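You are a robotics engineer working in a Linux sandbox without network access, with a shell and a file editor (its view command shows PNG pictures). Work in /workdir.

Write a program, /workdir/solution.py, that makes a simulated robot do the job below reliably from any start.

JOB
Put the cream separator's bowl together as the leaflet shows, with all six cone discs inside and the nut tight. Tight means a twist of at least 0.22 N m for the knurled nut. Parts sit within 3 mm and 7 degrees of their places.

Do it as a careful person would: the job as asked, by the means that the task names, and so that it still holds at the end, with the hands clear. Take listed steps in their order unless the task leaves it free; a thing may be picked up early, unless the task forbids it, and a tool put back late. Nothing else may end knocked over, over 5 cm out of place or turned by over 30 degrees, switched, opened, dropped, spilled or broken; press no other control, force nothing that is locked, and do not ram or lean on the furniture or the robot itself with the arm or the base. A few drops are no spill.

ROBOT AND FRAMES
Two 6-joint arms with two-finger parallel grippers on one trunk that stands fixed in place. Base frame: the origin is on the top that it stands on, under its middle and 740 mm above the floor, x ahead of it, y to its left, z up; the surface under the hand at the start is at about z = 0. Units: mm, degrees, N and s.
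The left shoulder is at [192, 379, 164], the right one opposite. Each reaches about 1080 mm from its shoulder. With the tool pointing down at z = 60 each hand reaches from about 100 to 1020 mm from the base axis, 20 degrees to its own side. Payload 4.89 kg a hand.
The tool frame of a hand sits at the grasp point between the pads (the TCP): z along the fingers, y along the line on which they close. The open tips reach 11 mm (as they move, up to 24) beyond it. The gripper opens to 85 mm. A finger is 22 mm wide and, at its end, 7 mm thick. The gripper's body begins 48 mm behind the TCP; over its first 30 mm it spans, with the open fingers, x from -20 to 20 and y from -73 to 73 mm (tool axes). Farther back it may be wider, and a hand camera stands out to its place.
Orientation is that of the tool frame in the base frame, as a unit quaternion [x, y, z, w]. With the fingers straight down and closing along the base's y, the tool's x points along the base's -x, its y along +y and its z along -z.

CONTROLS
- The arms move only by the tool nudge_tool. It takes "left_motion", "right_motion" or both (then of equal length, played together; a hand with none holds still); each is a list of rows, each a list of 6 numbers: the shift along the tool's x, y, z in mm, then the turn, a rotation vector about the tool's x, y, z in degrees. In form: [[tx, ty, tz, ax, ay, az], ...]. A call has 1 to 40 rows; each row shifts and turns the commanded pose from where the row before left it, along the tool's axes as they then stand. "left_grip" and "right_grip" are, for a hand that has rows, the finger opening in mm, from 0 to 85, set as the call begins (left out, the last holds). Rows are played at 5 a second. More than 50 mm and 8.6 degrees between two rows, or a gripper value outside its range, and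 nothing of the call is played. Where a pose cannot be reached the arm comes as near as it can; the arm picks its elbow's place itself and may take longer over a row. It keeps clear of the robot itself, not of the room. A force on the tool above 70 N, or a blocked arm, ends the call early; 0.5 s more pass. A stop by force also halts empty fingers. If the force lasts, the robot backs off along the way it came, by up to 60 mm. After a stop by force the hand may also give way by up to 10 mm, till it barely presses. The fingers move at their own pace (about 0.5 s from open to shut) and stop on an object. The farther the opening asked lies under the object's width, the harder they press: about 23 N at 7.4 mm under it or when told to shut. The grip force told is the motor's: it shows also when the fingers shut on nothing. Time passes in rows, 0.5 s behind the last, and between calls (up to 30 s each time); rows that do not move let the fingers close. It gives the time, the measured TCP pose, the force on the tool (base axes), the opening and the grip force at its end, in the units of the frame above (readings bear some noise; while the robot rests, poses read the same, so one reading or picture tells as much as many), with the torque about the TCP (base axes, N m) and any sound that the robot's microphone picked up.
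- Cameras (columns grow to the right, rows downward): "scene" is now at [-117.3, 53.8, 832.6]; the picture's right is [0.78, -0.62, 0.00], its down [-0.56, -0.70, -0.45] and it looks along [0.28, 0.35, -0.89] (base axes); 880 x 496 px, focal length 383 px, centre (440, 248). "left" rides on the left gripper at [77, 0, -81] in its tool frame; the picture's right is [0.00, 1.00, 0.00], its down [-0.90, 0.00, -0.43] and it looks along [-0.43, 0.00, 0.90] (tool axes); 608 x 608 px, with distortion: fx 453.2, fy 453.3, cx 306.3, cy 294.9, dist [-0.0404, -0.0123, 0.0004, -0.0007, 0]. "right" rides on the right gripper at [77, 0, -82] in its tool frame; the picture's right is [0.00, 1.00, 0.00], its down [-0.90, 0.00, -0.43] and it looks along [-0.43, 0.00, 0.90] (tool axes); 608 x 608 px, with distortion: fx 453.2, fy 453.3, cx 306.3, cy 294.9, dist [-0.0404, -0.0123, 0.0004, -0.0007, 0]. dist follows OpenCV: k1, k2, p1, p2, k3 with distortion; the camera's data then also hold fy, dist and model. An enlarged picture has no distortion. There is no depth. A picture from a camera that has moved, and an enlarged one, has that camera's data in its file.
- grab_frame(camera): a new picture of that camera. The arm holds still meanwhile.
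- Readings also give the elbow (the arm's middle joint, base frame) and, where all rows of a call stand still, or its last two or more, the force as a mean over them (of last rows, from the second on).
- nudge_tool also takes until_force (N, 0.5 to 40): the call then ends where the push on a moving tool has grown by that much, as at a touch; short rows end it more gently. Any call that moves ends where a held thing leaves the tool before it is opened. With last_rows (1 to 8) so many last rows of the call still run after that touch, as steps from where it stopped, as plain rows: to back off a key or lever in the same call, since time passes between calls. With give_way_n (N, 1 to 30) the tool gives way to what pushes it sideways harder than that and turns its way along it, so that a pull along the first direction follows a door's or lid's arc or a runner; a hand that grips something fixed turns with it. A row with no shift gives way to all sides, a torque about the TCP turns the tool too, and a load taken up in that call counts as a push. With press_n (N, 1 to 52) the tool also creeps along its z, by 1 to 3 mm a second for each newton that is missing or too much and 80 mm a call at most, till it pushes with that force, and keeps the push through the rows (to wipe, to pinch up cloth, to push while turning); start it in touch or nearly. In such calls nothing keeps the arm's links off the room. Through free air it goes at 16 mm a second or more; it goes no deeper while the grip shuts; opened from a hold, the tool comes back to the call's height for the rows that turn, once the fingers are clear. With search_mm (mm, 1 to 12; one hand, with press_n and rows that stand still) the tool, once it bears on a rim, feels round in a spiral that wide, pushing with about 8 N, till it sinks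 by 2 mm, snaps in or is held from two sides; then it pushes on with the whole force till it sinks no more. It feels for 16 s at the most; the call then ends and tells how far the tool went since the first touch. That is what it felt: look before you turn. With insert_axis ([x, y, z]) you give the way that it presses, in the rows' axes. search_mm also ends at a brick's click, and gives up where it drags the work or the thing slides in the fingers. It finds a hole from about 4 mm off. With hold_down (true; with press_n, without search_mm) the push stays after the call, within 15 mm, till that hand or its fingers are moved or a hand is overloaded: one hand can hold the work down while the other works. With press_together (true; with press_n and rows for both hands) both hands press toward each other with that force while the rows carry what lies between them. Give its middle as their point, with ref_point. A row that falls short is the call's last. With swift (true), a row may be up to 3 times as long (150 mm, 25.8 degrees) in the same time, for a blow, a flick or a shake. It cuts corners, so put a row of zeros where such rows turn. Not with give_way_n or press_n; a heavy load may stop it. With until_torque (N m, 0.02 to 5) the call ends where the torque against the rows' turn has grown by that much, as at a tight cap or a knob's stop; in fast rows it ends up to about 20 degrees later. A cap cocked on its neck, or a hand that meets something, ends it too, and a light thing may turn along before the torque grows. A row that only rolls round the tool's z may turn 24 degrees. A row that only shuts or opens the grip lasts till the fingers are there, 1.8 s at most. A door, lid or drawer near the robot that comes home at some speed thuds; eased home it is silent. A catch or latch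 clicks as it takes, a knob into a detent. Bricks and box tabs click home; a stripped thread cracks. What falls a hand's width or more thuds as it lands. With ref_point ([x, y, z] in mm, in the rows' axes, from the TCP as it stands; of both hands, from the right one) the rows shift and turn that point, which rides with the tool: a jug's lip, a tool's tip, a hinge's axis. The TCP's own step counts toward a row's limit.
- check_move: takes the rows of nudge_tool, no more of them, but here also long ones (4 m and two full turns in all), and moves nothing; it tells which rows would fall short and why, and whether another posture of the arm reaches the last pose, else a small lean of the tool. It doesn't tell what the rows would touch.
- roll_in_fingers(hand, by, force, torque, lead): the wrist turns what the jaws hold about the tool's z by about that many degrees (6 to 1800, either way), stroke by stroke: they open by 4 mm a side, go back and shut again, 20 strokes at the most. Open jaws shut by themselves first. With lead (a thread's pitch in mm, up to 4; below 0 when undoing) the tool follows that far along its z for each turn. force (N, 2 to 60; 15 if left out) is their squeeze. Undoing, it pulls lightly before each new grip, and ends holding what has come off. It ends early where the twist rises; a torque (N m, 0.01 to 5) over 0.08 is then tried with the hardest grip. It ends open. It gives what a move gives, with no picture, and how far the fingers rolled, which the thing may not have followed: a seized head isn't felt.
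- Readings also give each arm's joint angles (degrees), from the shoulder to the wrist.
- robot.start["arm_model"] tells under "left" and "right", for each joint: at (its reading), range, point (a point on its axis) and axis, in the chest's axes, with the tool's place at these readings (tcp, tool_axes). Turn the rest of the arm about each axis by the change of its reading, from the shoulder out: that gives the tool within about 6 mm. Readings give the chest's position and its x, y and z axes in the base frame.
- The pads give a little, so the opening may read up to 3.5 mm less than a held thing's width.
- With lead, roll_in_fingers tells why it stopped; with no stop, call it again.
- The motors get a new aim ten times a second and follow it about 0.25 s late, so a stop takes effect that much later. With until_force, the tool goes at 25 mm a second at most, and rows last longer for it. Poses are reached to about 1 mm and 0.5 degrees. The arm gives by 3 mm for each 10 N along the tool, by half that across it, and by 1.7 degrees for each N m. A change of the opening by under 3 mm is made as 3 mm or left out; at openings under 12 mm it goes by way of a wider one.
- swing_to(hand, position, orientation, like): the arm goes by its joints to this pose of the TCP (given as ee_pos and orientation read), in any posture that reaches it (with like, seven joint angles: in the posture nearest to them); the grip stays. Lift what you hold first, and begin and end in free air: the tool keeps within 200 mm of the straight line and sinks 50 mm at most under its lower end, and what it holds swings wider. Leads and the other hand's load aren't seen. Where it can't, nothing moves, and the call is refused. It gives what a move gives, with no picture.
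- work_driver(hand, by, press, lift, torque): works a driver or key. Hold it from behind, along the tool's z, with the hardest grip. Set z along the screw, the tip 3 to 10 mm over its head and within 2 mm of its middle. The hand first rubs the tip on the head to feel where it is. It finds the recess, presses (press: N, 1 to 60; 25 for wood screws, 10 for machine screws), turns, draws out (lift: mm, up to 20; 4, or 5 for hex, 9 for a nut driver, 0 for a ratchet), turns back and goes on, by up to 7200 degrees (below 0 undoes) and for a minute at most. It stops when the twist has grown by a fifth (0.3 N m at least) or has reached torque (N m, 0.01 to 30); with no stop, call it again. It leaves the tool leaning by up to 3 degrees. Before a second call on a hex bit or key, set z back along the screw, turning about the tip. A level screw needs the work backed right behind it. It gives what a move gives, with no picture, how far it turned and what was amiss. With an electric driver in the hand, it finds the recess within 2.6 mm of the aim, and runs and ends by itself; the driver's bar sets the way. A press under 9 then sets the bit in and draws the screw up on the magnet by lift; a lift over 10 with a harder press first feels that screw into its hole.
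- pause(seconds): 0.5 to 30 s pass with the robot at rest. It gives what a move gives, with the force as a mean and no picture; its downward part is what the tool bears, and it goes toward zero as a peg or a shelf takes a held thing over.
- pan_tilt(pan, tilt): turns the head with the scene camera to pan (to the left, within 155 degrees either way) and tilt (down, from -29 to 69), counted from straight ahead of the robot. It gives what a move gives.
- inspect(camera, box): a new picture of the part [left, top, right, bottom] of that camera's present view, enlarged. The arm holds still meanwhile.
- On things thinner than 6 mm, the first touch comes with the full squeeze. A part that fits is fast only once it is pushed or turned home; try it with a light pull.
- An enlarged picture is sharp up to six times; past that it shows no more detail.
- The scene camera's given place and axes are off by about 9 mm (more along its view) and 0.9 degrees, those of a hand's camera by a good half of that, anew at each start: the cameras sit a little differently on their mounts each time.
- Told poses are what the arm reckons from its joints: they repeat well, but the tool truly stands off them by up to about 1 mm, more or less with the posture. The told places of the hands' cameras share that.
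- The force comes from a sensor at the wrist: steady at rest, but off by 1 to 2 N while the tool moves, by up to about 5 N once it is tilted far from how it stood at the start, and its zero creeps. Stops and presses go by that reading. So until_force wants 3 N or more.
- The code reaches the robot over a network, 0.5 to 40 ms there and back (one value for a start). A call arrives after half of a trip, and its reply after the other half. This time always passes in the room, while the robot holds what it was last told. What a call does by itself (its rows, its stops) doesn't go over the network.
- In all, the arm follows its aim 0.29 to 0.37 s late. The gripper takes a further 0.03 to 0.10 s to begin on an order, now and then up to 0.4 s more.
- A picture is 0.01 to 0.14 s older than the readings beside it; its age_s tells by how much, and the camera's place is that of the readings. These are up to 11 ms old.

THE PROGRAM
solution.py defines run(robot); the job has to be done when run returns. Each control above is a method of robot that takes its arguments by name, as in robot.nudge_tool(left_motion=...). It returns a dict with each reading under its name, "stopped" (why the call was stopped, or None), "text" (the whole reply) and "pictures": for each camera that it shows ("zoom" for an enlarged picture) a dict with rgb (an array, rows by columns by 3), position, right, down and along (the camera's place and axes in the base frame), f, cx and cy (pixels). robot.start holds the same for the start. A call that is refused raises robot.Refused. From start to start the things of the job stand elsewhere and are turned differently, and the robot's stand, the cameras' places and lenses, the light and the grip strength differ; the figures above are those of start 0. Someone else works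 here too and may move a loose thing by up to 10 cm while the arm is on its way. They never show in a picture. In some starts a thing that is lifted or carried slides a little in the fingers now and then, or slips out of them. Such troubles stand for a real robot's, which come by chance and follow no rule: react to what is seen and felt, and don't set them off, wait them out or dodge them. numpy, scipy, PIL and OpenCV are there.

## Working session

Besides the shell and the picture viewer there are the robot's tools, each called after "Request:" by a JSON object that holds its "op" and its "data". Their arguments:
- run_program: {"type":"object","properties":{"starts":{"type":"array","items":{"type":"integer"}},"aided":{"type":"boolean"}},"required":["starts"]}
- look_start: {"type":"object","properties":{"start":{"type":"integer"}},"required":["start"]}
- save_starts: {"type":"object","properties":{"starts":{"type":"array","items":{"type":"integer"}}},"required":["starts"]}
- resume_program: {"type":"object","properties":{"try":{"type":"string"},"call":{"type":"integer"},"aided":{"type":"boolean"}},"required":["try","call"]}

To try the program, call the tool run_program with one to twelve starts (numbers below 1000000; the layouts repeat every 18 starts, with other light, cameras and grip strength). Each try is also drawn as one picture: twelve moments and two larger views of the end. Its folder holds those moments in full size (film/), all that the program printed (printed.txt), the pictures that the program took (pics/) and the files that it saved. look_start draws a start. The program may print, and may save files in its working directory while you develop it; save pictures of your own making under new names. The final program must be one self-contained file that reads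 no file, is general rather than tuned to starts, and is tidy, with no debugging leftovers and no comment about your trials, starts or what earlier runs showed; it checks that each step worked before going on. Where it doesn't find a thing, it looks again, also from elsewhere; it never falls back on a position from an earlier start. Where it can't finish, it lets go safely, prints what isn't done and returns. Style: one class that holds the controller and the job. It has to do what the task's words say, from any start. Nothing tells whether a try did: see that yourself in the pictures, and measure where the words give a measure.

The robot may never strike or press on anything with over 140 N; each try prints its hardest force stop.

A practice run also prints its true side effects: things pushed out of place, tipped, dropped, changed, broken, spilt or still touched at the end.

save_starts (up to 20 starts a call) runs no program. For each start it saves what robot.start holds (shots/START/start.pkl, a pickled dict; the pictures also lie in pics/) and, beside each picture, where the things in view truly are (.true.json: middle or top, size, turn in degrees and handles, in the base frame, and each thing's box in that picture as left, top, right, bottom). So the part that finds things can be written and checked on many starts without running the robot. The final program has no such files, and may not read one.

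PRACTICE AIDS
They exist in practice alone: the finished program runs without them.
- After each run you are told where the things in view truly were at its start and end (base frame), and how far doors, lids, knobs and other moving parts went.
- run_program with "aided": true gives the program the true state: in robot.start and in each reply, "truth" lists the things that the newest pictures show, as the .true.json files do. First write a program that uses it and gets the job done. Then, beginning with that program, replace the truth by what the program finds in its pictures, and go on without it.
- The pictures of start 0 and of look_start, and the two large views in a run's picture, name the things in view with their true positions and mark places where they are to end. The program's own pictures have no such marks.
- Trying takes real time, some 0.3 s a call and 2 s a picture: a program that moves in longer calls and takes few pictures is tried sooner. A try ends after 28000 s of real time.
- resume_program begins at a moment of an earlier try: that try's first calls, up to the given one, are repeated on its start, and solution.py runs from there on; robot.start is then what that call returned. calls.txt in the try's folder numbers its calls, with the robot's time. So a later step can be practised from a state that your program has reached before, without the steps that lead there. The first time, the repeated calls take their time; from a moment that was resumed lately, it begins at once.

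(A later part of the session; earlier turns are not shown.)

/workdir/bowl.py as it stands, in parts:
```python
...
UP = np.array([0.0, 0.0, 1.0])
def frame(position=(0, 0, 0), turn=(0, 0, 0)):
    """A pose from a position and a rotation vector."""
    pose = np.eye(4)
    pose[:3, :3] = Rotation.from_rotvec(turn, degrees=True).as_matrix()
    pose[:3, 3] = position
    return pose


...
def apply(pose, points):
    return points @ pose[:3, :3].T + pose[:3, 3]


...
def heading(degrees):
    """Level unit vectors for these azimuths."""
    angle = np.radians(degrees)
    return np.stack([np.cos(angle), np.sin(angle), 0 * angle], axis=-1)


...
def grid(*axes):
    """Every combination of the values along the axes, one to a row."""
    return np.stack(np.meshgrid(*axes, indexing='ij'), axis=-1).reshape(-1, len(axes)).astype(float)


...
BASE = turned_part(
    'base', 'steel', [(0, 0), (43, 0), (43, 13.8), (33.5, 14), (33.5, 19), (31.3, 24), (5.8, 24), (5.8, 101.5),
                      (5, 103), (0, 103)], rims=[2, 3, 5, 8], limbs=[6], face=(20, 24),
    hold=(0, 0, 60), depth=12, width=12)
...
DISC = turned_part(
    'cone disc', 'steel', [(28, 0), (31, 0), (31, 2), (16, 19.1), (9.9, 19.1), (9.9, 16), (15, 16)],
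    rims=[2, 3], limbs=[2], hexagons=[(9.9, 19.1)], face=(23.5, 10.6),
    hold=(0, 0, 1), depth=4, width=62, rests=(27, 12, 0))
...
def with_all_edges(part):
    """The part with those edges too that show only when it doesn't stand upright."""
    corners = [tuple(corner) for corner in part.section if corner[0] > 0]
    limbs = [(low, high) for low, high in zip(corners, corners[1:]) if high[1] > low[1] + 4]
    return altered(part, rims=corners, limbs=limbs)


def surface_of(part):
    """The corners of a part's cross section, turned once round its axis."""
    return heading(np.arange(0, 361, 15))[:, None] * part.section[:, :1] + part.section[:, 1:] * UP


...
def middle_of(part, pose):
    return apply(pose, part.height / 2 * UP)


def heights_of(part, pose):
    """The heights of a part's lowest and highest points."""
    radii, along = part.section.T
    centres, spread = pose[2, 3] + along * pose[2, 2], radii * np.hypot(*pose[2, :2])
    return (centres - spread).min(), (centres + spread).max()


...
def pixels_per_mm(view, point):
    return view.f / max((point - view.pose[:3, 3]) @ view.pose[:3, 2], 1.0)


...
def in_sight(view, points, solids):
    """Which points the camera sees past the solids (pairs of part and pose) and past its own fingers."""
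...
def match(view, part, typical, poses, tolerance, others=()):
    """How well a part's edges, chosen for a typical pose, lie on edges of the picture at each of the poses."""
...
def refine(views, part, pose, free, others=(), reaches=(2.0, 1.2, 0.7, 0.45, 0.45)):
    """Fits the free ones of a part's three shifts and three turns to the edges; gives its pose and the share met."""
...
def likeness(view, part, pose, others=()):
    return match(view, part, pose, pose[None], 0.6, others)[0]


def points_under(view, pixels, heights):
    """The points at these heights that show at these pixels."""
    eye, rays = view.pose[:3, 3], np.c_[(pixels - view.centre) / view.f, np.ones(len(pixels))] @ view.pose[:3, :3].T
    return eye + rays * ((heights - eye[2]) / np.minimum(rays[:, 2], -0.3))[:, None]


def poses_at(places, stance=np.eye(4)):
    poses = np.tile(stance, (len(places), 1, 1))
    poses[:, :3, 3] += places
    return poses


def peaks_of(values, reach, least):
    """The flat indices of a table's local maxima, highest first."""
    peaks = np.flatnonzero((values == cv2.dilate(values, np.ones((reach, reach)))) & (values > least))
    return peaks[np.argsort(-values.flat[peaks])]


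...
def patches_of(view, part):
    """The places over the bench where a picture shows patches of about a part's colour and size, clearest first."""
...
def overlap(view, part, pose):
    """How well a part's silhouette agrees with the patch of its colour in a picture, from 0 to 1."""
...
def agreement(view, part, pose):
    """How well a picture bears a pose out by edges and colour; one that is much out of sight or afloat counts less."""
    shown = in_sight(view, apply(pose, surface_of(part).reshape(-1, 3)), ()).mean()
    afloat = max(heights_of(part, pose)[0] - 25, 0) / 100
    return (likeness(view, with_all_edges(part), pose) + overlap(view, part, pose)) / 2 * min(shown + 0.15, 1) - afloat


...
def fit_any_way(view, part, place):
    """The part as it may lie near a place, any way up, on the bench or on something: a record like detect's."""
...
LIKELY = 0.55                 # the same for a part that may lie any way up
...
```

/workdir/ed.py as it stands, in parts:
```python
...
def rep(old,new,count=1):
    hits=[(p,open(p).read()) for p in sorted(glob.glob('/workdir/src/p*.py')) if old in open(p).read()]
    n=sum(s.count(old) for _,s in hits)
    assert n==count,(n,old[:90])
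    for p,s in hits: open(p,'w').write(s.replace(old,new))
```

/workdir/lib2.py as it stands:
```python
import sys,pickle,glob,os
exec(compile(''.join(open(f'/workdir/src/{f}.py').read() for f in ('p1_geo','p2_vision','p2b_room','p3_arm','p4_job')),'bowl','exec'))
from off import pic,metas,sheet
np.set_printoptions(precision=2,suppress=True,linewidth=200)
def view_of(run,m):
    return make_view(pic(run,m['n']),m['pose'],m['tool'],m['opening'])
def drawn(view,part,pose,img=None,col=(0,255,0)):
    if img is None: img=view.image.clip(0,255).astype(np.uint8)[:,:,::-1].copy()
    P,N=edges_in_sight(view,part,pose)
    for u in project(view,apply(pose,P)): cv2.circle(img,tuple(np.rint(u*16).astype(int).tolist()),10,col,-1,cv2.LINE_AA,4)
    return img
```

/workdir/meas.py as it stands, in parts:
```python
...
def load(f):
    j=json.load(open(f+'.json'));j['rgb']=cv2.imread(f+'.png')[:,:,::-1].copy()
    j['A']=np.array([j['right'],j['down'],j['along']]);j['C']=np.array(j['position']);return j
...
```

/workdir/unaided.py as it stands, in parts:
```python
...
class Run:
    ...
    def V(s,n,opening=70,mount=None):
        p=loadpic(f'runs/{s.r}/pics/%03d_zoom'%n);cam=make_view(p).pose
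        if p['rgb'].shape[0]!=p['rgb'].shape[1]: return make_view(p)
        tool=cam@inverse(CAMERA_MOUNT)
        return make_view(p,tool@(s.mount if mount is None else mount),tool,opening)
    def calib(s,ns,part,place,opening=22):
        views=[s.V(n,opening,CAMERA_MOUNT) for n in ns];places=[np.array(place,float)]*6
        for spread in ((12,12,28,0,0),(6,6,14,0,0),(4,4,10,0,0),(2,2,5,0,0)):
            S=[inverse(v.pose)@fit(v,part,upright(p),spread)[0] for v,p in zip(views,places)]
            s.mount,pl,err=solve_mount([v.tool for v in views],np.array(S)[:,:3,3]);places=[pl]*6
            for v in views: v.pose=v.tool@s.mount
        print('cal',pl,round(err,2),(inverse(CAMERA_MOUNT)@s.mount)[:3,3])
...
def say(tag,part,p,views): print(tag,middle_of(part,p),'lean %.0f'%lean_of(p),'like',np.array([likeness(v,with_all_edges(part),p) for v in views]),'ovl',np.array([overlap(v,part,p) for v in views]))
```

```bash
cd /workdir && ls; ls runs 2>/dev/null | tail -5; cat t441.py; cat unaided.py; cat lst.py; cat sh.py
```

```text
__pycache__
allfake.sh
an_c.py
an_d.py
an_p.py
an_s.py
bowl.py
build.sh
c0.txt
c1.txt
calib.pkl
d0.txt
d1.txt
debug.py
dev.py
e1.py
e2.py
e3.py
e4.py
ed.py
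exp.py
exp2.py
exp3.py
fake.py
fs_a.txt
fs_b.txt
fsum.sh
geo.py
k0.txt
k0_old.txt
k1.txt
k1_old.txt
kin.py
last.py
layouts.pkl
lib.py
lib2.py
lst.py
meas.py
mklayouts.py
mont.py
off.py
old
p0.txt
p1.txt
pics
res.pkl
runs
s0.txt
s1.txt
sh.py
shots
sides.png
solution.py
src
start0
stats.py
surv.py
survey_runs.txt
sv1.txt
sv1b.txt
sv2.txt
sv2b.txt
t2.py
t441.py
t_cal.py
t_cal2.py
t_col.py
t_depth.py
t_det.py
t_fp.py
t_fs.py
t_hood.py
t_nut.py
t_search.py
t_seat406.py
t_seats.py
t_sides.py
t_study.py
tmp.png
tmp2.png
unaided.py
views.pkl
vis.py
044_start441
044_start442
044_start445
044_start446
044_start449
from unaided import *
R=Run('044_start441');R.calib((25,27,30,32,35,38),BASE,(341,196,0));pickle.dump(R.mount,open('/tmp/m441.pkl','wb'))
ims=[]
for n in (138,139,357,363):
    v=R.V(n)
    for pl in patches_of(v,DISC)[:6]:
        f=fit_any_way(v,DISC,pl);say(f'head{n} {pl.round()} {f.score:.2f}',DISC,f.pose,[v])
for ns in ((359,361),(365,367)):
    views=[R.V(n) for n in ns];poses=[]
    for v in views:
        f=fit_any_way(v,DISC,np.array([560,290,10.]));say(f'any {f.score:.2f}',DISC,f.pose,views);poses.append(f.pose)
    p,m=best_of(views,DISC,poses);say(f'best {m:.2f}',DISC,p,views)
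    ims+=[crop(v,DISC,p) for v in views]
    for v in views:
        u=project(v,middle_of(DISC,p)).astype(int);mk=colour_mask(v,DISC).astype(np.uint8)[u[1]-70:u[1]+70,u[0]-70:u[0]+70]*255;ims.append(cv2.cvtColor(cv2.resize(mk,None,fx=3,fy=3),cv2.COLOR_GRAY2BGR))
sheet(ims,'tmp.png',4)
from lib2 import *
from off import loadpic,sheet
class Run:
    def __init__(s,r): s.r=r;s.mount=CAMERA_MOUNT
    def V(s,n,opening=70,mount=None):
        p=loadpic(f'runs/{s.r}/pics/%03d_zoom'%n);cam=make_view(p).pose
        if p['rgb'].shape[0]!=p['rgb'].shape[1]: return make_view(p)
        tool=cam@inverse(CAMERA_MOUNT)
        return make_view(p,tool@(s.mount if mount is None else mount),tool,opening)
    def calib(s,ns,part,place,opening=22):
        views=[s.V(n,opening,CAMERA_MOUNT) for n in ns];places=[np.array(place,float)]*6
        for spread in ((12,12,28,0,0),(6,6,14,0,0),(4,4,10,0,0),(2,2,5,0,0)):
            S=[inverse(v.pose)@fit(v,part,upright(p),spread)[0] for v,p in zip(views,places)]
            s.mount,pl,err=solve_mount([v.tool for v in views],np.array(S)[:,:3,3]);places=[pl]*6
            for v in views: v.pose=v.tool@s.mount
        print('cal',pl,round(err,2),(inverse(CAMERA_MOUNT)@s.mount)[:3,3])
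def crop(v,part,pose,h=70,k=3,at=None):
    a=v.image.clip(0,255).astype(np.uint8)[:,:,::-1].copy();u=project(v,middle_of(part,pose) if at is None else at).astype(int).clip(0,v.size-1)
    a=cv2.copyMakeBorder(a,h,h,h,h,0);c=cv2.resize(a[u[1]:u[1]+2*h,u[0]:u[0]+2*h],None,fx=k,fy=k,interpolation=cv2.INTER_CUBIC)
    P,_=edges_in_sight(v,with_all_edges(part),pose)
    for q in project(v,apply(pose,P)): cv2.circle(c,tuple(((q-u+h+.5)*k).astype(int).tolist()),1,(0,255,0),-1)
    return c
def say(tag,part,p,views): print(tag,middle_of(part,p),'lean %.0f'%lean_of(p),'like',np.array([likeness(v,with_all_edges(part),p) for v in views]),'ovl',np.array([overlap(v,part,p) for v in views]))
from lib2 import *
from off import loadpic
r=sys.argv[1]
for f in sorted(glob.glob(f'runs/{r}/pics/*_zoom.png'),key=lambda f:int(f.split('/')[-1].split('_')[0])):
    p=loadpic(f)
    if p['rgb'].shape[0]!=p['rgb'].shape[1]: print(f.split('/')[-1],'head');continue
    t=make_view(p).pose@inverse(CAMERA_MOUNT);print(f.split('/')[-1],t[:3,3].round(),round(yaw_of(t)),round(tilt_of(t)))
import sys,glob,cv2
from off import sheet
r,size,cols=sys.argv[1],int(sys.argv[2]),int(sys.argv[3]);ims=[]
for n in sys.argv[4:]:
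    a=cv2.imread(glob.glob(f'runs/{r}/pics/{int(n):03d}_*.png')[0]);a=cv2.resize(a,(size,int(size*a.shape[0]/a.shape[1])),interpolation=cv2.INTER_AREA)
    cv2.putText(a,n,(5,22),0,.8,(0,255,0),2);ims.append(a)
sheet(ims,'tmp.png',cols)
```

```bash
cd /workdir && cat runs/044_start441/printed.txt; python3 lst.py 044_start441 | sed -n 18,120p; ls runs/044_start441
```

```text
Step 6: the cone disc slipped out of the fingers.
Step 8: the cone disc is no longer where it was seen.
Step 8: the cone disc is nowhere to be seen.
Step 8: the cone disc is nowhere to be seen.
Step 8: the cone disc is nowhere to be seen.
Step 8: the cone disc is no longer where it was seen.
Step 8: the cone disc is no longer where it was seen.
Step 8: the cone disc is no longer where it was seen.
Step 8: the cone disc is no longer where it was seen.
Step 8: the cone disc cannot be made out in the fingers.
Step 8: the cone disc cannot be made out in the fingers.
Step 8: the cone disc met something on its way down.
Step 8: the cone disc cannot be made out in the fingers.
Not done: cone disc, top disc, hood, nut
068_zoom.png [291. 166. 173.] 30 0
075_zoom.png [339. 196. 190.] 29 0
078_zoom.png [412. 313. 149.] 90 0
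085_zoom.png [397. 205. 141.] -170 0
092_zoom.png [341. 195. 189.] -169 0
095_zoom.png [480. 381. 149.] -150 0
102_zoom.png [389. 224. 142.] -150 0
109_zoom.png [341. 196. 191.] -153 0
111_zoom.png [346. 381. 150.] -110 0
118_zoom.png [350. 252. 142.] -101 0
125_zoom.png [341. 195. 189.] -99 0
129_zoom.png [548. 448. 149.] -70 0
138_zoom.png head
139_zoom.png head
142_zoom.png [412. 449. 150.] -70 0
148_zoom.png [376. 240. 142.] -130 0
155_zoom.png [340. 195. 189.] -129 0
157_zoom.png [340. 196. 190.] -69 0
160_zoom.png [481. 517. 150.] -20 0
166_zoom.png [339. 253. 142.] -90 0
173_zoom.png [340. 196. 190.] -90 0
178_zoom.png [ 15. 216. 189.] -85 0
180_zoom.png [ 66. 188. 170.] 150 0
182_zoom.png [ 16. 217. 260.] 150 0
184_zoom.png [ 45. 267. 260.] -120 0
186_zoom.png [ 16. 217. 170.] -120 0
189_zoom.png [-33. 246. 170.] -30 0
191_zoom.png [ 17. 217. 260.] -30 0
193_zoom.png [110. 311. 190.] -60 0
195_zoom.png [ 65. 271. 181.] -120 -20
199_zoom.png head
201_zoom.png [ 82. 237. 206.] 126 0
203_zoom.png head
205_zoom.png head
207_zoom.png [203. 333. 255.] -176 0
210_zoom.png head
211_zoom.png head
213_zoom.png [166. 290. 172.] -47 0
215_zoom.png [136. 237. 199.] 178 0
217_zoom.png [ 82. 238. 206.] 150 0
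220_zoom.png [ 42. 234. 194.] 159 0
222_zoom.png head
224_zoom.png [137. 236. 198.] 170 0
226_zoom.png [137. 237. 198.] -54 0
228_zoom.png [136. 237. 198.] 13 0
231_zoom.png head
232_zoom.png head
234_zoom.png head
235_zoom.png head
237_zoom.png [178. 218. 300.] -46 0
238_zoom.png head
239_zoom.png head
241_zoom.png head
244_zoom.png [254. 317. 254.] -97 0
246_zoom.png head
248_zoom.png [ 19. 300. 233.] 34 0
252_zoom.png [245. 369. 277.] -125 0
254_zoom.png [261. 372. 318.] -82 0
260_zoom.png [214. 650. 375.] -39 0
262_zoom.png head
264_zoom.png [  18. -120.  241.] -95 0
267_zoom.png [ 42. 234. 194.] -2 0
269_zoom.png [166. 290. 172.] -50 0
271_zoom.png head
272_zoom.png head
275_zoom.png head
277_zoom.png head
284_zoom.png [275. 303. 215.] -39 0
286_zoom.png head
288_zoom.png head
291_zoom.png [234. 376. 289.] -23 0
292_zoom.png head
294_zoom.png [ 74. 226. 291.] 29 0
296_zoom.png [ 46. 206. 182.] 16 0
298_zoom.png [166. 289. 172.] -137 0
300_zoom.png [234. 376. 289.] -161 0
303_zoom.png [233. 377. 289.] -10 0
306_zoom.png [  17. -120.  241.] -88 0
308_zoom.png [161. 166. 199.] 164 0
311_zoom.png head
315_zoom.png [-125.  273.  191.] -20 0
317_zoom.png [-132.  283.  190.] 40 0
320_zoom.png head
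321_zoom.png head
325_zoom.png [-35. 295. 239.] -23 0
326_zoom.png head
328_zoom.png head
331_zoom.png [-170.   35.  169.] 83 0
335_zoom.png [255. 317. 253.] -26 0
338_zoom.png [-62. 334. 190.] 64 0
340_zoom.png [-54. 315. 182.] -86 -20
342_zoom.png head
345_zoom.png [-35. 295. 238.] -132 0
352_zoom.png [306. 482. 182.] -84 -20
354_zoom.png [291. 556. 190.] -144 0
357_zoom.png head
359_zoom.png [560. 290. 150.] 90 0
361_zoom.png [562. 353. 150.] -172 -6
363_zoom.png head
365_zoom.png [560. 290. 150.] 100 0
367_zoom.png [553. 354. 149.] -32 19
370_zoom.png [584. 309. 150.] 83 0
376_zoom.png [360. 249. 145.] -109 0
calls.txt
film
film.png
pics
printed.txt
solution.py
```

```bash
cd /workdir && python3 sh.py 044_start441 500 3 138 139 357 359 363 365 && cat runs/044_start436/printed.txt
```

```text
Step 1: the left hand was stopped in row 5 (left hand): the arm was blocked (upper arm on something outside); the commanded pose is now the measured one.
The nut was tightened with 0.39 and 0.37 N m.
The bowl is together and the nut is tight.
```

View /workdir/tmp.png

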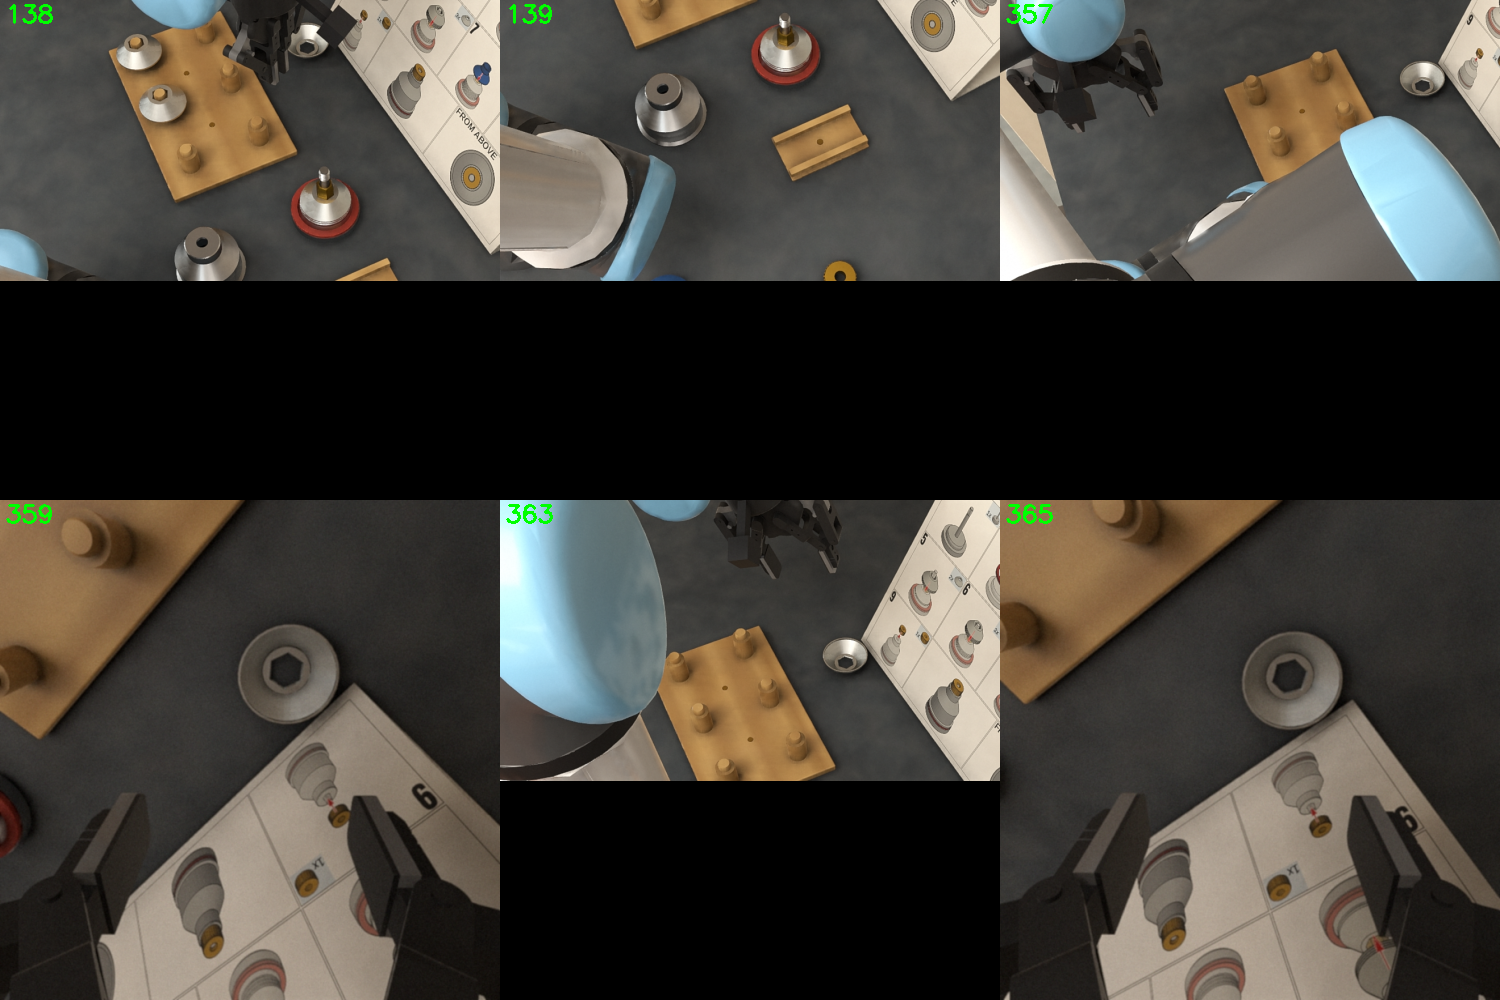

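```bash
cd /workdir && cat t_study.py; echo ------; cat t_search.py; echo -----; cat t_fp.py; echo ----; cat lib2.py ed.py build.sh; cat debug.py | head -80; nproc
```

```text
import sys,re,glob,os
os.environ['OMP_NUM_THREADS']=os.environ['OPENBLAS_NUM_THREADS']='1'
from lib import *
import off
cv2.setNumThreads(1)
rng=np.random.default_rng(0);P={p.name:p for p in PARTS}
for f in sorted(glob.glob('runs/03[23]_*/log.txt'))[int(sys.argv[1])::2]:
    run=f.split('/')[1];pics=[];M=None;seen=set()
    for line in open(f):
        m=re.search(r' pic(\d+) ',line)
        if m: pics.append(int(m[1]))
        m=re.match(r'STUDY ([a-z ]+) \[(.*?)\] lean ([\d.]+).*err \[(.*?)\] tilt (\d+)',line)
        if not m: continue
        part=P[m[1]];M=M or {x['n']:x for x in off.metas(run)}
        ts=[t for t in M[pics[-1]]['truth'] if TN.get(t['name']) is part]
        t=min(ts,key=lambda t:np.linalg.norm(np.array(m[2].split(),float)-t['centre']))
        key=(part.name,tuple(np.round(np.array(t['centre'])/3)))
        if key in seen: continue
        seen.add(key)
        pose=upright(np.array(t['centre'])-part.height/2*UP+rng.normal(0,6,3));poses=[pose];views=[]
        for n in pics[-2:]:
            x=M[n];views.append(make_view(off.pic(run,n),x['pose'],x['tool'],x['opening']))
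            middle=middle_of(part,pose)
            patches=[p for p in patches_of(views[-1],part) if np.linalg.norm(p-middle)<55]
            poses+=[pose]+[fit_any_way(views[-1],part,p).pose for p in (middle,*patches[:1])]
            pose,merit=best_of(views,part,poses)
        print(run[-3:],pics[-1],part.name[:7],'z',t['centre'][2],'tilt',t['tilt'],'| old',m[3],np.array(m[4].split(),float),'| new %.0f'%lean_of(pose),(middle_of(part,pose)-t['centre']).round(1),'%.2f'%merit,flush=True)
------
import sys
sys.argv=['fake.py']+sys.argv[1:]
src=open('/workdir/fake.py').read().split("if __name__=='__main__':")[0]
exec(src)
class C2(Ctl):
    def look_from_elsewhere(s,cells,w,seen):
        k=np.linalg.norm(cells[:,:2]-R.base.pose[:2,3],axis=1).argmin()
        v,shown=BowlAssembler.look_from_elsewhere(s,cells,w,seen)
        top=cells[np.argsort(-w)[:200]]
        print('look',v.hand,v.tool[:3,3],'yaw %.0f'%yaw_of(v.tool),'gain %.2f of %.1f'%(shown@w,w.sum()),'base w %.3f shown %.2f depth %.0f'%(w[k],shown[k],apply(inverse(v.pose),R.base.pose[:3,3])[2]),'inpic',in_picture(v,R.base.pose[:3,3]),'vis',visible(v,BASE.__class__(radius=43),R.base.pose))
        return v,shown
seed=int(sys.argv[1])
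for L in map(int,sys.argv[2:]):
    R=Robot(L,seed);R.err=np.r_[R.rng.normal(0,9,2),0];c=R.ctl=C2(R);c.log=[];c.survey();print('L',L,R.base.pose[:3,3],c.joints('left'))
    try: c.search()
    except RuntimeError as e: print(e)
-----
import os;os.environ['OMP_NUM_THREADS']=os.environ['OPENBLAS_NUM_THREADS']='1'
from lib2 import *
import time
cv2.setNumThreads(1)
TN={'separator bowl base':BASE,'bowl hood':HOOD,'knurled nut':NUT,'disc carrier':CARRIER,'top disc':TOP_DISC,'cone disc':DISC,'sealing ring':RING}
rows=[]
for r in sorted(os.path.basename(r) for r in glob.glob('runs/03[0-5]_start*')):
    try: M=metas(r)
    except Exception: continue
    rows+=[(r,m) for m in M if m['tool'] is not None and not m['load'] and m['step']==0 and m['tool'][2,3]>235 and np.allclose(inverse(m['tool'])@m['pose'],CAMERA_MOUNT)]
print(len(rows),file=sys.stderr)
for r,m in rows[int(sys.argv[1])::int(sys.argv[2])]:
    pc=pic(r,m['n']);res=[]
    for errs in ((0,),(0,-14,14)):
        v=make_view(pc,m['pose'],m['tool'],m['opening'],errs);t0=time.time();F=detect(v,[BASE,CARRIER,HOOD]);o={}
        for f in F[::-1]:
            if f.score<.58: continue
            near=min(m['truth'],key=lambda t:apart(f.pose,frame(t['centre'])),default=None)
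            d=apart(f.pose,frame(near['centre'])) if near else 999
            o[(f.part.name,near['name'] if d<25 else 'none')]=round(float(f.score),2)
        res.append(o)
    print(repr((r,m['n'],res,round(time.time()-t0,1))),flush=True)
----
import sys,pickle,glob,os
exec(compile(''.join(open(f'/workdir/src/{f}.py').read() for f in ('p1_geo','p2_vision','p2b_room','p3_arm','p4_job')),'bowl','exec'))
from off import pic,metas,sheet
np.set_printoptions(precision=2,suppress=True,linewidth=200)
def view_of(run,m):
    return make_view(pic(run,m['n']),m['pose'],m['tool'],m['opening'])
def drawn(view,part,pose,img=None,col=(0,255,0)):
    if img is None: img=view.image.clip(0,255).astype(np.uint8)[:,:,::-1].copy()
    P,N=edges_in_sight(view,part,pose)
    for u in project(view,apply(pose,P)): cv2.circle(img,tuple(np.rint(u*16).astype(int).tolist()),10,col,-1,cv2.LINE_AA,4)
    return img
import glob
def rep(old,new,count=1):
    hits=[(p,open(p).read()) for p in sorted(glob.glob('/workdir/src/p*.py')) if old in open(p).read()]
    n=sum(s.count(old) for _,s in hits)
    assert n==count,(n,old[:90])
    for p,s in hits: open(p,'w').write(s.replace(old,new))
#!/bin/bash
# build.sh final -> solution.py is the finished program ; build.sh debug -> solution.py wraps it for aided runs
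cd /workdir; cat src/p1_geo.py src/p2_vision.py src/p2b_room.py src/p3_arm.py src/p4_job.py > bowl.py
if [ "$1" = final ]; then cp bowl.py solution.py; else cat bowl.py debug.py > solution.py; fi
python3 -m py_compile solution.py


# ======================================================================= development wrapper (aided runs only)
import time as _time, traceback as _tb
np.set_printoptions(precision=1,suppress=True,linewidth=200)
_TN={'separator bowl base':'base','bowl hood':'hood','knurled nut':'nut'}
_log=open('log.txt','w')
def log(*a): print(*a,file=_log,flush=True)
class Dbg(BowlAssembler):
    n=0;truth=[];npic=0
    def call(s,control,**a):
        t0=_time.time();r=super().call(control,**a);s.n+=1;dt=_time.time()-t0
        if control in('inspect','grab_frame'): s.truth=r.get('truth') or [];s.npic+=1;log(f"  #{s.n} pic{s.npic} ({dt:.0f}) {a['camera']} {a.get('box') if a['camera']=='scene' else ''}")
        elif control=='nudge_tool':
            h='left' if 'left_motion' in a else 'right'
            log(f"  #{s.n} t{r['time_s']} ({dt:.0f}) {h[0]} rows{len(a[h+'_motion'])}",{k:v for k,v in a.items() if 'motion' not in k and 'grip' not in k} or '',r[h+'_ee_pos'],s.joints(h).round(),'F',r[h+'_force'],'Tz',r[h+'_wrist_torque'][2],'w',r[h+'_gripper_width'],r[h+'_grip_force'],(r['stopped'] or '').replace('stopped in ','').replace('the force on the tool changed by as much as was asked','TOUCH').split('; the commanded')[0][:130],[l[:150] for l in r['text'].split('\n') if not l.startswith(('left','right','chest','head','time_s','stopped','truth'))] or '')
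        else: log(f"  #{s.n}",control,a if control!='swing_to' else np.array(a['like']).round(),r['stopped'])
        return r
    def cmp(s,tag,part,pose):
        ts=[t for t in s.truth if _TN.get(t['name'],t['name'])==part.name]
        c=apply(pose,part.height/2*UP)
        if not ts: log(tag,part.name,pose[:3,3],'no truth');return
        t=min(ts,key=lambda t:np.linalg.norm(c-t['centre']))
        log(tag,part.name,pose[:3,3],f"lean {lean_of(pose):.1f} yaw {yaw_of(pose):.1f} | err",c-t['centre'],'tilt',t['tilt'],f"dyaw {wrap(yaw_of(pose)-t['yaw'],60):.1f}" if part.hexagons and part.name!='base' else '')
    def take_note(s,v):
        super().take_note(v);log('NOTE',' '.join(f'{t.part.name.split()[0][:4]}({t.pose[0,3]:.0f},{t.pose[1,3]:.0f},{t.pose[2,3]:.0f}){t.score:.2f}' for t in s.things),'missing',[p.name for p in s.missing()])
    def locate(s,h,v,t): super().locate(h,v,t);s.cmp('LOCATE',t.part,t.pose)
    def study(s,h,t): super().study(h,t);s.cmp('STUDY',t.part,t.pose)
    def put_down(s,h,sites): log('PUTDOWN',h,s.load.part.name,'tilt %.0f'%tilt_of(inverse(s.load.pose)));super().put_down(h,sites)
    def measure_load(s,v):
        old=s.load.pose;super().measure_load(v);d=inverse(old)@s.load.pose;s.cmp(f'LOAD moved {d[:3,3]} {turn_of(d)}',s.load.part,v.tool@s.load.pose)
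    def measure_bowl(s,v):
        super().measure_bowl(v);s.cmp('BOWL',s.bowl.part,s.bowl.pose)
        for t in s.truth:
            if t['name']=='disc carrier' and 2<=s.done<8: log('   carrier dyaw',round(wrap(yaw_of(s.bowl.pose)-t['yaw'],60),1))
    def calibrate(s,h):
        log('CALIBRATE',h);super().calibrate(h);d=inverse(CAMERA_MOUNT)@s.mounts[h];log('MOUNT',d[:3,3],turn_of(d).round(2).tolist())
    def take(s,h,t): log('TAKE',h,t.part.name,t.pose[:3,3]);super().take(h,t)
    def plan(s,h,g,shun_other):
        t0=_time.time();p=super().plan(h,g,shun_other)
        if p is None or len(p)>2 or shun_other: log('PLAN',h,shun_other,None if p is None else p.round().astype(int).tolist(),'%.1fs'%(_time.time()-t0))
        return p
    def find_last_part(s,h,part,foot):
        try:
            r=super().find_last_part(h,part,foot);s.cmp(f'SEAT {r[1]} want {foot:.1f}',part,r[0]);return r
        finally: log('ONBOWL',[(t['name'][:9],t['foot_top_z'][0],t['tilt']) for t in s.truth if s.bowl and np.hypot(*(np.array(t['centre'][:2])-s.bowl.pose[:2,3]))<30])
    def do_step(s,*a):
        log(f'STEP {s.done+1} {a[0].name} call {s.n}')
        try: super().do_step(*a)
        except RuntimeError as e: log('TROUBLE',e,'| truth',[(t['name'][:9],t['centre'],t['tilt']) for t in s.truth]);print(f'[call {s.n}]',end=' ');raise
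_fit=fit
def fit(view,part,*a,**k):
    p,sup=_fit(view,part,*a,**k);log(f'      fit {part.name} {p[:3,3]} lean {lean_of(p):.1f} sup {sup:.2f} like {likeness(view,part,p,a[2] if len(a)>2 else ()):.2f}');return p,sup
_sm=solve_mount
def solve_mount(*a):
    r=_sm(*a);log('   solve err %.2f'%r[2],r[1]);return r
_fa=fit_any_way
def fit_any_way(view,part,place):
    f=_fa(view,part,place);log(f'      any {part.name} {middle_of(part,f.pose)} lean {lean_of(f.pose):.0f} score {f.score:.2f}');return f
import pickle as _pk,resource as _rs
_mv=make_view;_views=open('views.pkl','wb')
def make_view(p,*a):
    v=_mv(p,*a);_pk.dump(dict(n=D.npic,pose=v.pose,f=v.f,centre=v.centre,tool=v.tool,opening=v.opening,truth=D.truth,step=D.done,load=D.load and (D.load.part.name,D.load.pose)),_views);_views.flush();return v
def run(robot):
    global D
    t0=_time.time();d=D=Dbg(robot)
    try: d.run()
    except Exception: _tb.print_exc(file=_log);print(_tb.format_exc()[-600:])
    print(f"calls {d.n} pics {d.npic} sim {d.reading['time_s']} real {_time.time()-t0:.0f} cpu {_time.process_time():.0f} mem {_rs.getrusage(0).ru_maxrss//1024}");_log.close()
2
```

```bash
cd /workdir && for f in runs/0[234]*/printed.txt; do if grep -q -i "slipped" $f; then echo "$f: $(grep -i 'slipped' $f | head -2 | tr '\n' ' ' | cut -c1-150) => $(tail -1 $f | cut -c1-70)"; fi; done
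```

```text
runs/020_start28/printed.txt: [call 29] Step 1: the sealing ring slipped out of the fingers.  => calls 38 pics 15 sim 79.2 real 113 cpu 31
runs/022_start22/printed.txt: [call 59] Step 1: the base slipped out of the fingers. [call 68] Step 1: the base slipped out of the fingers.  => calls 90 pics 32 sim 197.5 real 257 cpu 63
runs/025_start208/printed.txt: [call 49] Step 2: the disc carrier slipped out of the fingers.  => calls 882 pics 69 sim 1350.2 real 4432 cpu 89
runs/028_start217/printed.txt: [call 195] Step 11: the nut slipped out of the fingers.  => calls 299 pics 59 sim 570.7 real 1238 cpu 75
runs/028_start219/printed.txt: [call 200] Step 11: the nut slipped out of the fingers.  => calls 306 pics 63 sim 587.2 real 1254 cpu 74
runs/028_start221/printed.txt: [call 165] Step 9: the top disc slipped out of the fingers.  => calls 296 pics 59 sim 561.3 real 1202 cpu 69
runs/028_start232/printed.txt: [call 62] Step 1: the sealing ring slipped out of the fingers.  => calls 346 pics 71 sim 769.8 real 1516 cpu 121
runs/028_start233/printed.txt: [call 89] Step 1: the sealing ring slipped out of the fingers. [call 206] Step 1: the sealing ring slipped out of the fingers.  => calls 245 pics 62 sim 549.9 real 763 cpu 130
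runs/030_start259/printed.txt: [call 36] Step 1: the sealing ring slipped out of the fingers. [call 47] Step 1: the sealing ring slipped out of the fingers.  => calls 616 pics 230 sim 1857.6 real 3126 cpu 743 mem 268
runs/032_start270/printed.txt: [call 37] Step 1: the sealing ring slipped out of the fingers. [call 97] Step 2: the disc carrier slipped out of the fingers.  => calls 199 pics 79 sim 545.2 real 1053 cpu 234 mem 271
runs/032_start272/printed.txt: [call 42] Step 1: the sealing ring slipped out of the fingers. [call 70] Step 2: the disc carrier slipped out of the fingers.  => calls 247 pics 89 sim 864.7 real 1496 cpu 382 mem 271
runs/032_start274/printed.txt: [call 66] Step 1: the sealing ring slipped out of the fingers. [call 79] Step 1: the sealing ring slipped out of the fingers.  => calls 1046 pics 114 sim 2353.5 real 8576 cpu 252 mem 326
runs/032_start277/printed.txt: [call 39] Step 1: the sealing ring slipped out of the fingers. [call 52] Step 2: the disc carrier slipped out of the fingers.  => calls 327 pics 90 sim 882.4 real 1560 cpu 296 mem 323
runs/032_start279/printed.txt: [call 35] Step 1: the sealing ring slipped out of the fingers. [call 48] Step 2: the disc carrier slipped out of the fingers.  => calls 128 pics 40 sim 415.0 real 755 cpu 168 mem 267
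runs/032_start283/printed.txt: [call 39] Step 1: the sealing ring slipped out of the fingers. [call 88] Step 2: the disc carrier slipped out of the fingers.  => calls 300 pics 91 sim 717.1 real 1290 cpu 226 mem 272
runs/032_start286/printed.txt: [call 45] Step 1: the sealing ring slipped out of the fingers. [call 116] Step 2: the disc carrier slipped out of the fingers.  => calls 276 pics 84 sim 699.7 real 1255 cpu 232 mem 289
runs/032_start287/printed.txt: [call 39] Step 1: the sealing ring slipped out of the fingers. [call 104] Step 2: the disc carrier slipped out of the fingers.  => calls 384 pics 115 sim 878.5 real 1601 cpu 250 mem 299
runs/033_start290/printed.txt: [call 40] Step 1: the sealing ring slipped out of the fingers. [call 70] Step 2: the disc carrier slipped out of the fingers.  => calls 358 pics 164 sim 1018.3 real 1792 cpu 455 mem 288
runs/033_start291/printed.txt: [call 45] Step 1: the sealing ring slipped out of the fingers.  => calls 165 pics 52 sim 457.4 real 802 cpu 127 mem 298
runs/033_start292/printed.txt: [call 55] Step 1: the sealing ring slipped out of the fingers. [call 84] Step 2: the disc carrier slipped out of the fingers.  => calls 596 pics 118 sim 1360.8 real 3222 cpu 237 mem 295
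runs/033_start293/printed.txt: [call 34] Step 1: the sealing ring slipped out of the fingers.  => calls 116 pics 31 sim 399.8 real 792 cpu 184 mem 298
runs/033_start294/printed.txt: [call 58] Step 1: the sealing ring slipped out of the fingers. [call 99] Step 2: the disc carrier slipped out of the fingers.  => calls 270 pics 82 sim 598.6 real 1073 cpu 151 mem 295
runs/033_start295/printed.txt: [call 40] Step 1: the sealing ring slipped out of the fingers. [call 72] Step 2: the disc carrier slipped out of the fingers.  => calls 565 pics 118 sim 1346.5 real 3122 cpu 261 mem 301
runs/033_start296/printed.txt: [call 52] Step 1: the sealing ring slipped out of the fingers. [call 90] Step 2: the disc carrier slipped out of the fingers.  => calls 423 pics 93 sim 957.4 real 2208 cpu 183 mem 314
runs/033_start297/printed.txt: [call 40] Step 1: the sealing ring slipped out of the fingers.  => calls 124 pics 52 sim 299.8 real 541 cpu 100 mem 316
runs/034_start290/printed.txt: [call 40] Step 1: the sealing ring slipped out of the fingers. [call 71] Step 2: the disc carrier slipped out of the fingers.  => calls 342 pics 94 sim 789.0 real 1400 cpu 202 mem 268
runs/034_start291/printed.txt: [call 46] Step 1: the sealing ring slipped out of the fingers. [call 102] Step 2: the disc carrier slipped out of the fingers.  => calls 553 pics 124 sim 1425.9 real 2674 cpu 316 mem 281
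runs/034_start293/printed.txt: [call 35] Step 1: the sealing ring slipped out of the fingers. [call 95] Step 2: the disc carrier slipped out of the fingers.  => calls 295 pics 87 sim 866.5 real 1456 cpu 296 mem 269
runs/034_start294/printed.txt: [call 39] Step 1: the sealing ring slipped out of the fingers. [call 83] Step 2: the disc carrier slipped out of the fingers.  => calls 545 pics 105 sim 1299.7 real 2579 cpu 198 mem 270
runs/034_start297/printed.txt: [call 39] Step 1: the sealing ring slipped out of the fingers. [call 108] Step 2: the disc carrier slipped out of the fingers.  => calls 514 pics 112 sim 1209.7 real 2500 cpu 219 mem 274
runs/034_start298/printed.txt: [call 40] Step 1: the sealing ring slipped out of the fingers. [call 201] Step 2: the disc carrier slipped out of the fingers.  => calls 427 pics 119 sim 1004.8 real 1680 cpu 230 mem 293
runs/034_start301/printed.txt: [call 42] Step 1: the sealing ring slipped out of the fingers. [call 90] Step 2: the disc carrier slipped out of the fingers.  => calls 356 pics 101 sim 823.7 real 1410 cpu 178 mem 269
runs/034_start303/printed.txt: [call 39] Step 1: the sealing ring slipped out of the fingers. [call 73] Step 2: the disc carrier slipped out of the fingers.  => calls 455 pics 107 sim 1138.7 real 2403 cpu 313 mem 271
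runs/035_start318/printed.txt: [call 77] Step 2: the disc carrier slipped out of the fingers.  => calls 319 pics 67 sim 672.3 real 1646 cpu 100 mem 267
runs/035_start322/printed.txt: [call 198] Step 10: the hood slipped out of the fingers. [call 211] Step 10: the hood slipped out of the fingers.  => calls 332 pics 64 sim 697.1 real 1723 cpu 113 mem 270
runs/035_start323/printed.txt: [call 47] Step 1: the sealing ring slipped out of the fingers. [call 75] Step 2: the disc carrier slipped out of the fingers.  => calls 376 pics 83 sim 846.5 real 1941 cpu 173 mem 271
runs/040_start396/printed.txt: Step 11: the nut slipped out of the fingers. Step 11: the nut slipped out of the fingers.  => The bowl is together and the nut is tight.
runs/040_start406/printed.txt: Step 3: the cone disc slipped out of the fingers. Step 3: the cone disc slipped out of the fingers.  => Not done: cone disc, cone disc, cone disc, cone disc, cone disc, cone 
runs/040_start411/printed.txt: Step 2: the disc carrier slipped out of the fingers.  => The bowl is together and the nut is tight.
runs/041_start421/printed.txt: Step 2: the disc carrier slipped out of the fingers.  => The bowl is together and the nut is tight.
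runs/044_start441/printed.txt: Step 6: the cone disc slipped out of the fingers.  => Not done: cone disc, top disc, hood, nut
runs/044_start446/printed.txt: Step 7: the cone disc slipped out of the fingers.  => The bowl is together and the nut is tight.
```

```bash
cd /workdir && cp -r src old/src_044 && cat > /tmp/e1.py <<'EOF'
import sys;sys.path.insert(0,'/workdir')
from ed import rep
rep('''def detect(view, parts):
    """The parts that may stand upright in a picture, best first, as records of part, pose and score.
    Only the tall ones change their looks much with an error of depth."""
    found = []
    for part in parts:
        extent = np.vstack([part.radius * heading(np.arange(0, 360, 45)), part.height * UP])
        for rest, error in grid(part.rests, view.depth_errors if part.height > 40 else [0]):
            height = rest + error
            step = max(2.0, 3.0 * pixels_per_mm(view, points_under(view, view.centre[None], height)[0]))
            columns, rows = np.arange(0, view.size[0], step), np.arange(0, view.size[1], step)
            poses = poses_at(points_under(view, grid(columns, rows), height))
            typical = poses[len(columns) // 2 * len(rows) + len(rows) // 2]
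            scores = match(view, part, typical, poses, 2.0).reshape(len(columns), len(rows))
            for pose in poses[peaks_of(scores, 11, 0.35)[:10]]:
''','''def best_matches(view, part, height, stance=np.eye(4)):
    """The poses at which a part matches best as it is slid all over a picture, at this height and in this stance."""
    step = max(2.0, 3.0 * pixels_per_mm(view, points_under(view, view.centre[None], height)[0]))
    columns, rows = np.arange(0, view.size[0], step), np.arange(0, view.size[1], step)
    poses = poses_at(points_under(view, grid(columns, rows), height), stance)
    typical = poses[len(columns) // 2 * len(rows) + len(rows) // 2]
    scores = match(view, part, typical, poses, 2.0).reshape(len(columns), len(rows))
    return poses[peaks_of(scores, 11, 0.35)[:10]]


def detect(view, parts):
    """The parts that may stand upright in a picture, best first, as records of part, pose and score.
    Only the tall ones change their looks much with an error of depth."""
    found = []
    for part in parts:
        extent = np.vstack([part.radius * heading(np.arange(0, 360, 45)), part.height * UP])
        for rest, error in grid(part.rests, view.depth_errors if part.height > 40 else [0]):
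            for pose in best_matches(view, part, rest + error):
''')
rep('''    """How well a picture bears a pose out by edges and colour; one that is much out of sight or afloat counts less."""
    shown = in_sight(view, apply(pose, surface_of(part).reshape(-1, 3)), ()).mean()
    afloat = max(heights_of(part, pose)[0] - 25, 0) / 100
    return (likeness(view, with_all_edges(part), pose) + overlap(view, part, pose)) / 2 * min(shown + 0.15, 1) - afloat
''','''    """How well a picture bears a pose out by edges and colour. One that is much out of sight or afloat counts less,
    and so does a flat part on its edge."""
    shown = in_sight(view, apply(pose, surface_of(part).reshape(-1, 3)), ()).mean()
    afloat = max(heights_of(part, pose)[0] - 25, 0) / 100
    on_edge = 0.2 * (1 - pose[2, 2] ** 2) ** 2 * (part.height < 0.75 * part.radius)
    looks = (likeness(view, with_all_edges(part), pose) + overlap(view, part, pose)) / 2
    return looks * min(shown + 0.15, 1) - afloat - on_edge


def places_of(view, part):
    """Where a fallen part may lie, the likeliest first: where it matches upside down, then at patches of its colour."""
    shape = with_all_edges(part)
    poses = [refine([view], shape, pose, (0, 1), reaches=(3.0, 2.0, 1.0, 0.7))[0]
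             for pose in best_matches(view, shape, part.height, frame(turn=(180, 0, 0)))]
    matches = [middle_of(part, pose) for pose in poses if agreement(view, part, pose) > LIKELY]
    return matches + [place for place in patches_of(view, part) if cdist([place], matches or [[1e4, 0, 0]]).min() > 20]
''')
EOF
python3 /tmp/e1.py && cat > t441.py <<'EOF'
from unaided import *
import time
R=Run('044_start441');R.mount=pickle.load(open('/tmp/m441.pkl','rb')) if os.path.exists('/tmp/m441.pkl') else None
if R.mount is None: R.calib((25,27,30,32,35,38),BASE,(341,196,0));pickle.dump(R.mount,open('/tmp/m441.pkl','wb'))
for n in (138,139,357,363,359,361,365,367,370):
    v=R.V(n);shape=with_all_edges(DISC);t0=time.time()
    poses=[refine([v],shape,p,(0,1),reaches=(3.0,2.0,1.0,0.7))[0] for p in best_matches(v,shape,DISC.height,frame(turn=(180,0,0)))]
    print(n,[(middle_of(DISC,p)[:2].round().tolist(),round(likeness(v,shape,p),2),round(float(overlap(v,DISC,p)),2),round(agreement(v,DISC,p),2)) for p in poses[:4]],'%.1fs'%(time.time()-t0))
    for pl in places_of(v,DISC)[:2]:
        f=fit_any_way(v,DISC,pl);say(f'    {pl.round()} {f.score:.2f}',DISC,f.pose,[v])
EOF
python3 t441.py
```

```text
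138 [([443.0, 24.0], np.float64(0.59), 0.6, np.float64(0.59)), ([569.0, 295.0], np.float64(0.65), 0.55, np.float64(0.6)), ([397.0, 439.0], np.float64(0.39), 0.61, np.float64(0.5)), ([468.0, 506.0], np.float64(0.34), 0.63, np.float64(0.48))] 0.6s
    [443.  24.  10.] 0.70 [420.72  22.27  33.4 ] lean 152 like [0.77] ovl [0.66]
    [569. 295.  10.] 0.60 [568.53 294.81  10.01] lean 178 like [0.66] ovl [0.55]
139 [([441.0, 24.0], np.float64(0.55), 0.61, np.float64(0.58)), ([330.0, 179.0], np.float64(0.4), 0.53, np.float64(0.47)), ([204.0, 284.0], np.float64(0.32), 0.34, np.float64(0.33)), ([241.0, 308.0], np.float64(0.26), 0.18, np.float64(0.22))] 0.5s
    [441.  24.  10.] 0.71 [432.78  22.18  14.87] lean 158 like [0.76] ovl [0.65]
    [329. 181.  20.] 0.52 [313.36 188.92  17.9 ] lean 137 like [0.5] ovl [0.6]
357 [([569.0, 295.0], np.float64(0.87), 0.63, np.float64(0.75)), ([469.0, 504.0], np.float64(0.27), 0.0, np.float64(0.14)), ([400.0, 435.0], np.float64(0.27), 0.0, np.float64(0.14)), ([377.0, 421.0], np.float64(0.27), 0.02, np.float64(0.15))] 0.6s
    [569. 295.  10.] 0.76 [568.73 294.9   10.02] lean 178 like [0.86] ovl [0.65]
    [224. 330.  20.] 0.09 [220.16 336.    31.52] lean 87 like [0.04] ovl [0.64]
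363 [([569.0, 295.0], np.float64(0.87), 0.36, np.float64(0.62))] 0.4s
    [569. 295.  10.] 0.61 [568.51 294.77   9.84] lean 179 like [0.87] ovl [0.36]
    [473. 782.  20.] 0.31 [469.08 751.38  48.47] lean 30 like [0.06] ovl [0.72]
359 [([582.0, 310.0], np.float64(0.84), 0.75, np.float64(0.79)), ([415.0, 307.0], np.float64(0.31), 0.09, np.float64(0.2)), ([487.0, 378.0], np.float64(0.29), 0.35, np.float64(0.32)), ([516.0, 128.0], np.float64(0.19), 0.58, np.float64(0.39))] 0.4s
    [582. 310.  10.] 0.81 [580.47 312.81  21.47] lean 24 like [0.88] ovl [0.75]
    [754. 172.  20.] 0.36 [731.28 199.48  31.19] lean 89 like [0.82] ovl [0.61]
361 [([583.0, 309.0], np.float64(0.86), 0.81, np.float64(0.83)), ([481.0, 384.0], np.float64(0.51), 0.0, np.float64(0.25)), ([616.0, 245.0], np.float64(0.28), 0.62, np.float64(0.45)), ([668.0, 185.0], np.float64(0.25), 0.6, np.float64(0.43))] 0.5s
    [583. 309.  10.] 0.84 [582.61 309.38   9.58] lean 180 like [0.86] ovl [0.81]
    [1133.  202.   20.] 0.54 [1063.54  223.1    29.86] lean 161 like [0.59] ovl [0.61]
365 [([582.0, 310.0], np.float64(0.84), 0.73, np.float64(0.79)), ([416.0, 305.0], np.float64(0.32), 0.07, np.float64(0.19))] 0.3s
    [582. 310.  10.] 0.79 [579.9  312.9   21.86] lean 25 like [0.87] ovl [0.72]
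    [442. 372.  20.] 0.28 [467.36 362.87  55.64] lean 89 like [0.31] ovl [0.66]
367 [([583.0, 310.0], np.float64(0.85), 0.9, np.float64(0.87))] 0.2s
    [583. 310.  10.] 0.90 [583.83 312.01  26.44] lean 12 like [0.88] ovl [0.91]
    [442. 362.  20.] 0.28 [462.64 344.05  48.82] lean 131 like [0.11] ovl [0.69]
370 [([582.0, 310.0], np.float64(0.87), 0.84, np.float64(0.85)), ([420.0, 304.0], np.float64(0.36), 0.02, np.float64(0.18)), ([484.0, 378.0], np.float64(0.2), 0.5, np.float64(0.35)), ([619.0, 183.0], np.float64(0.21), 0.67, np.float64(0.44))] 0.4s
    [582. 310.  10.] 0.86 [582.6  310.74  10.56] lean 176 like [0.9] ovl [0.82]
    [622. 261.  20.] 0.51 [605.28 290.16  56.86] lean 71 like [0.73] ovl [0.61]
```

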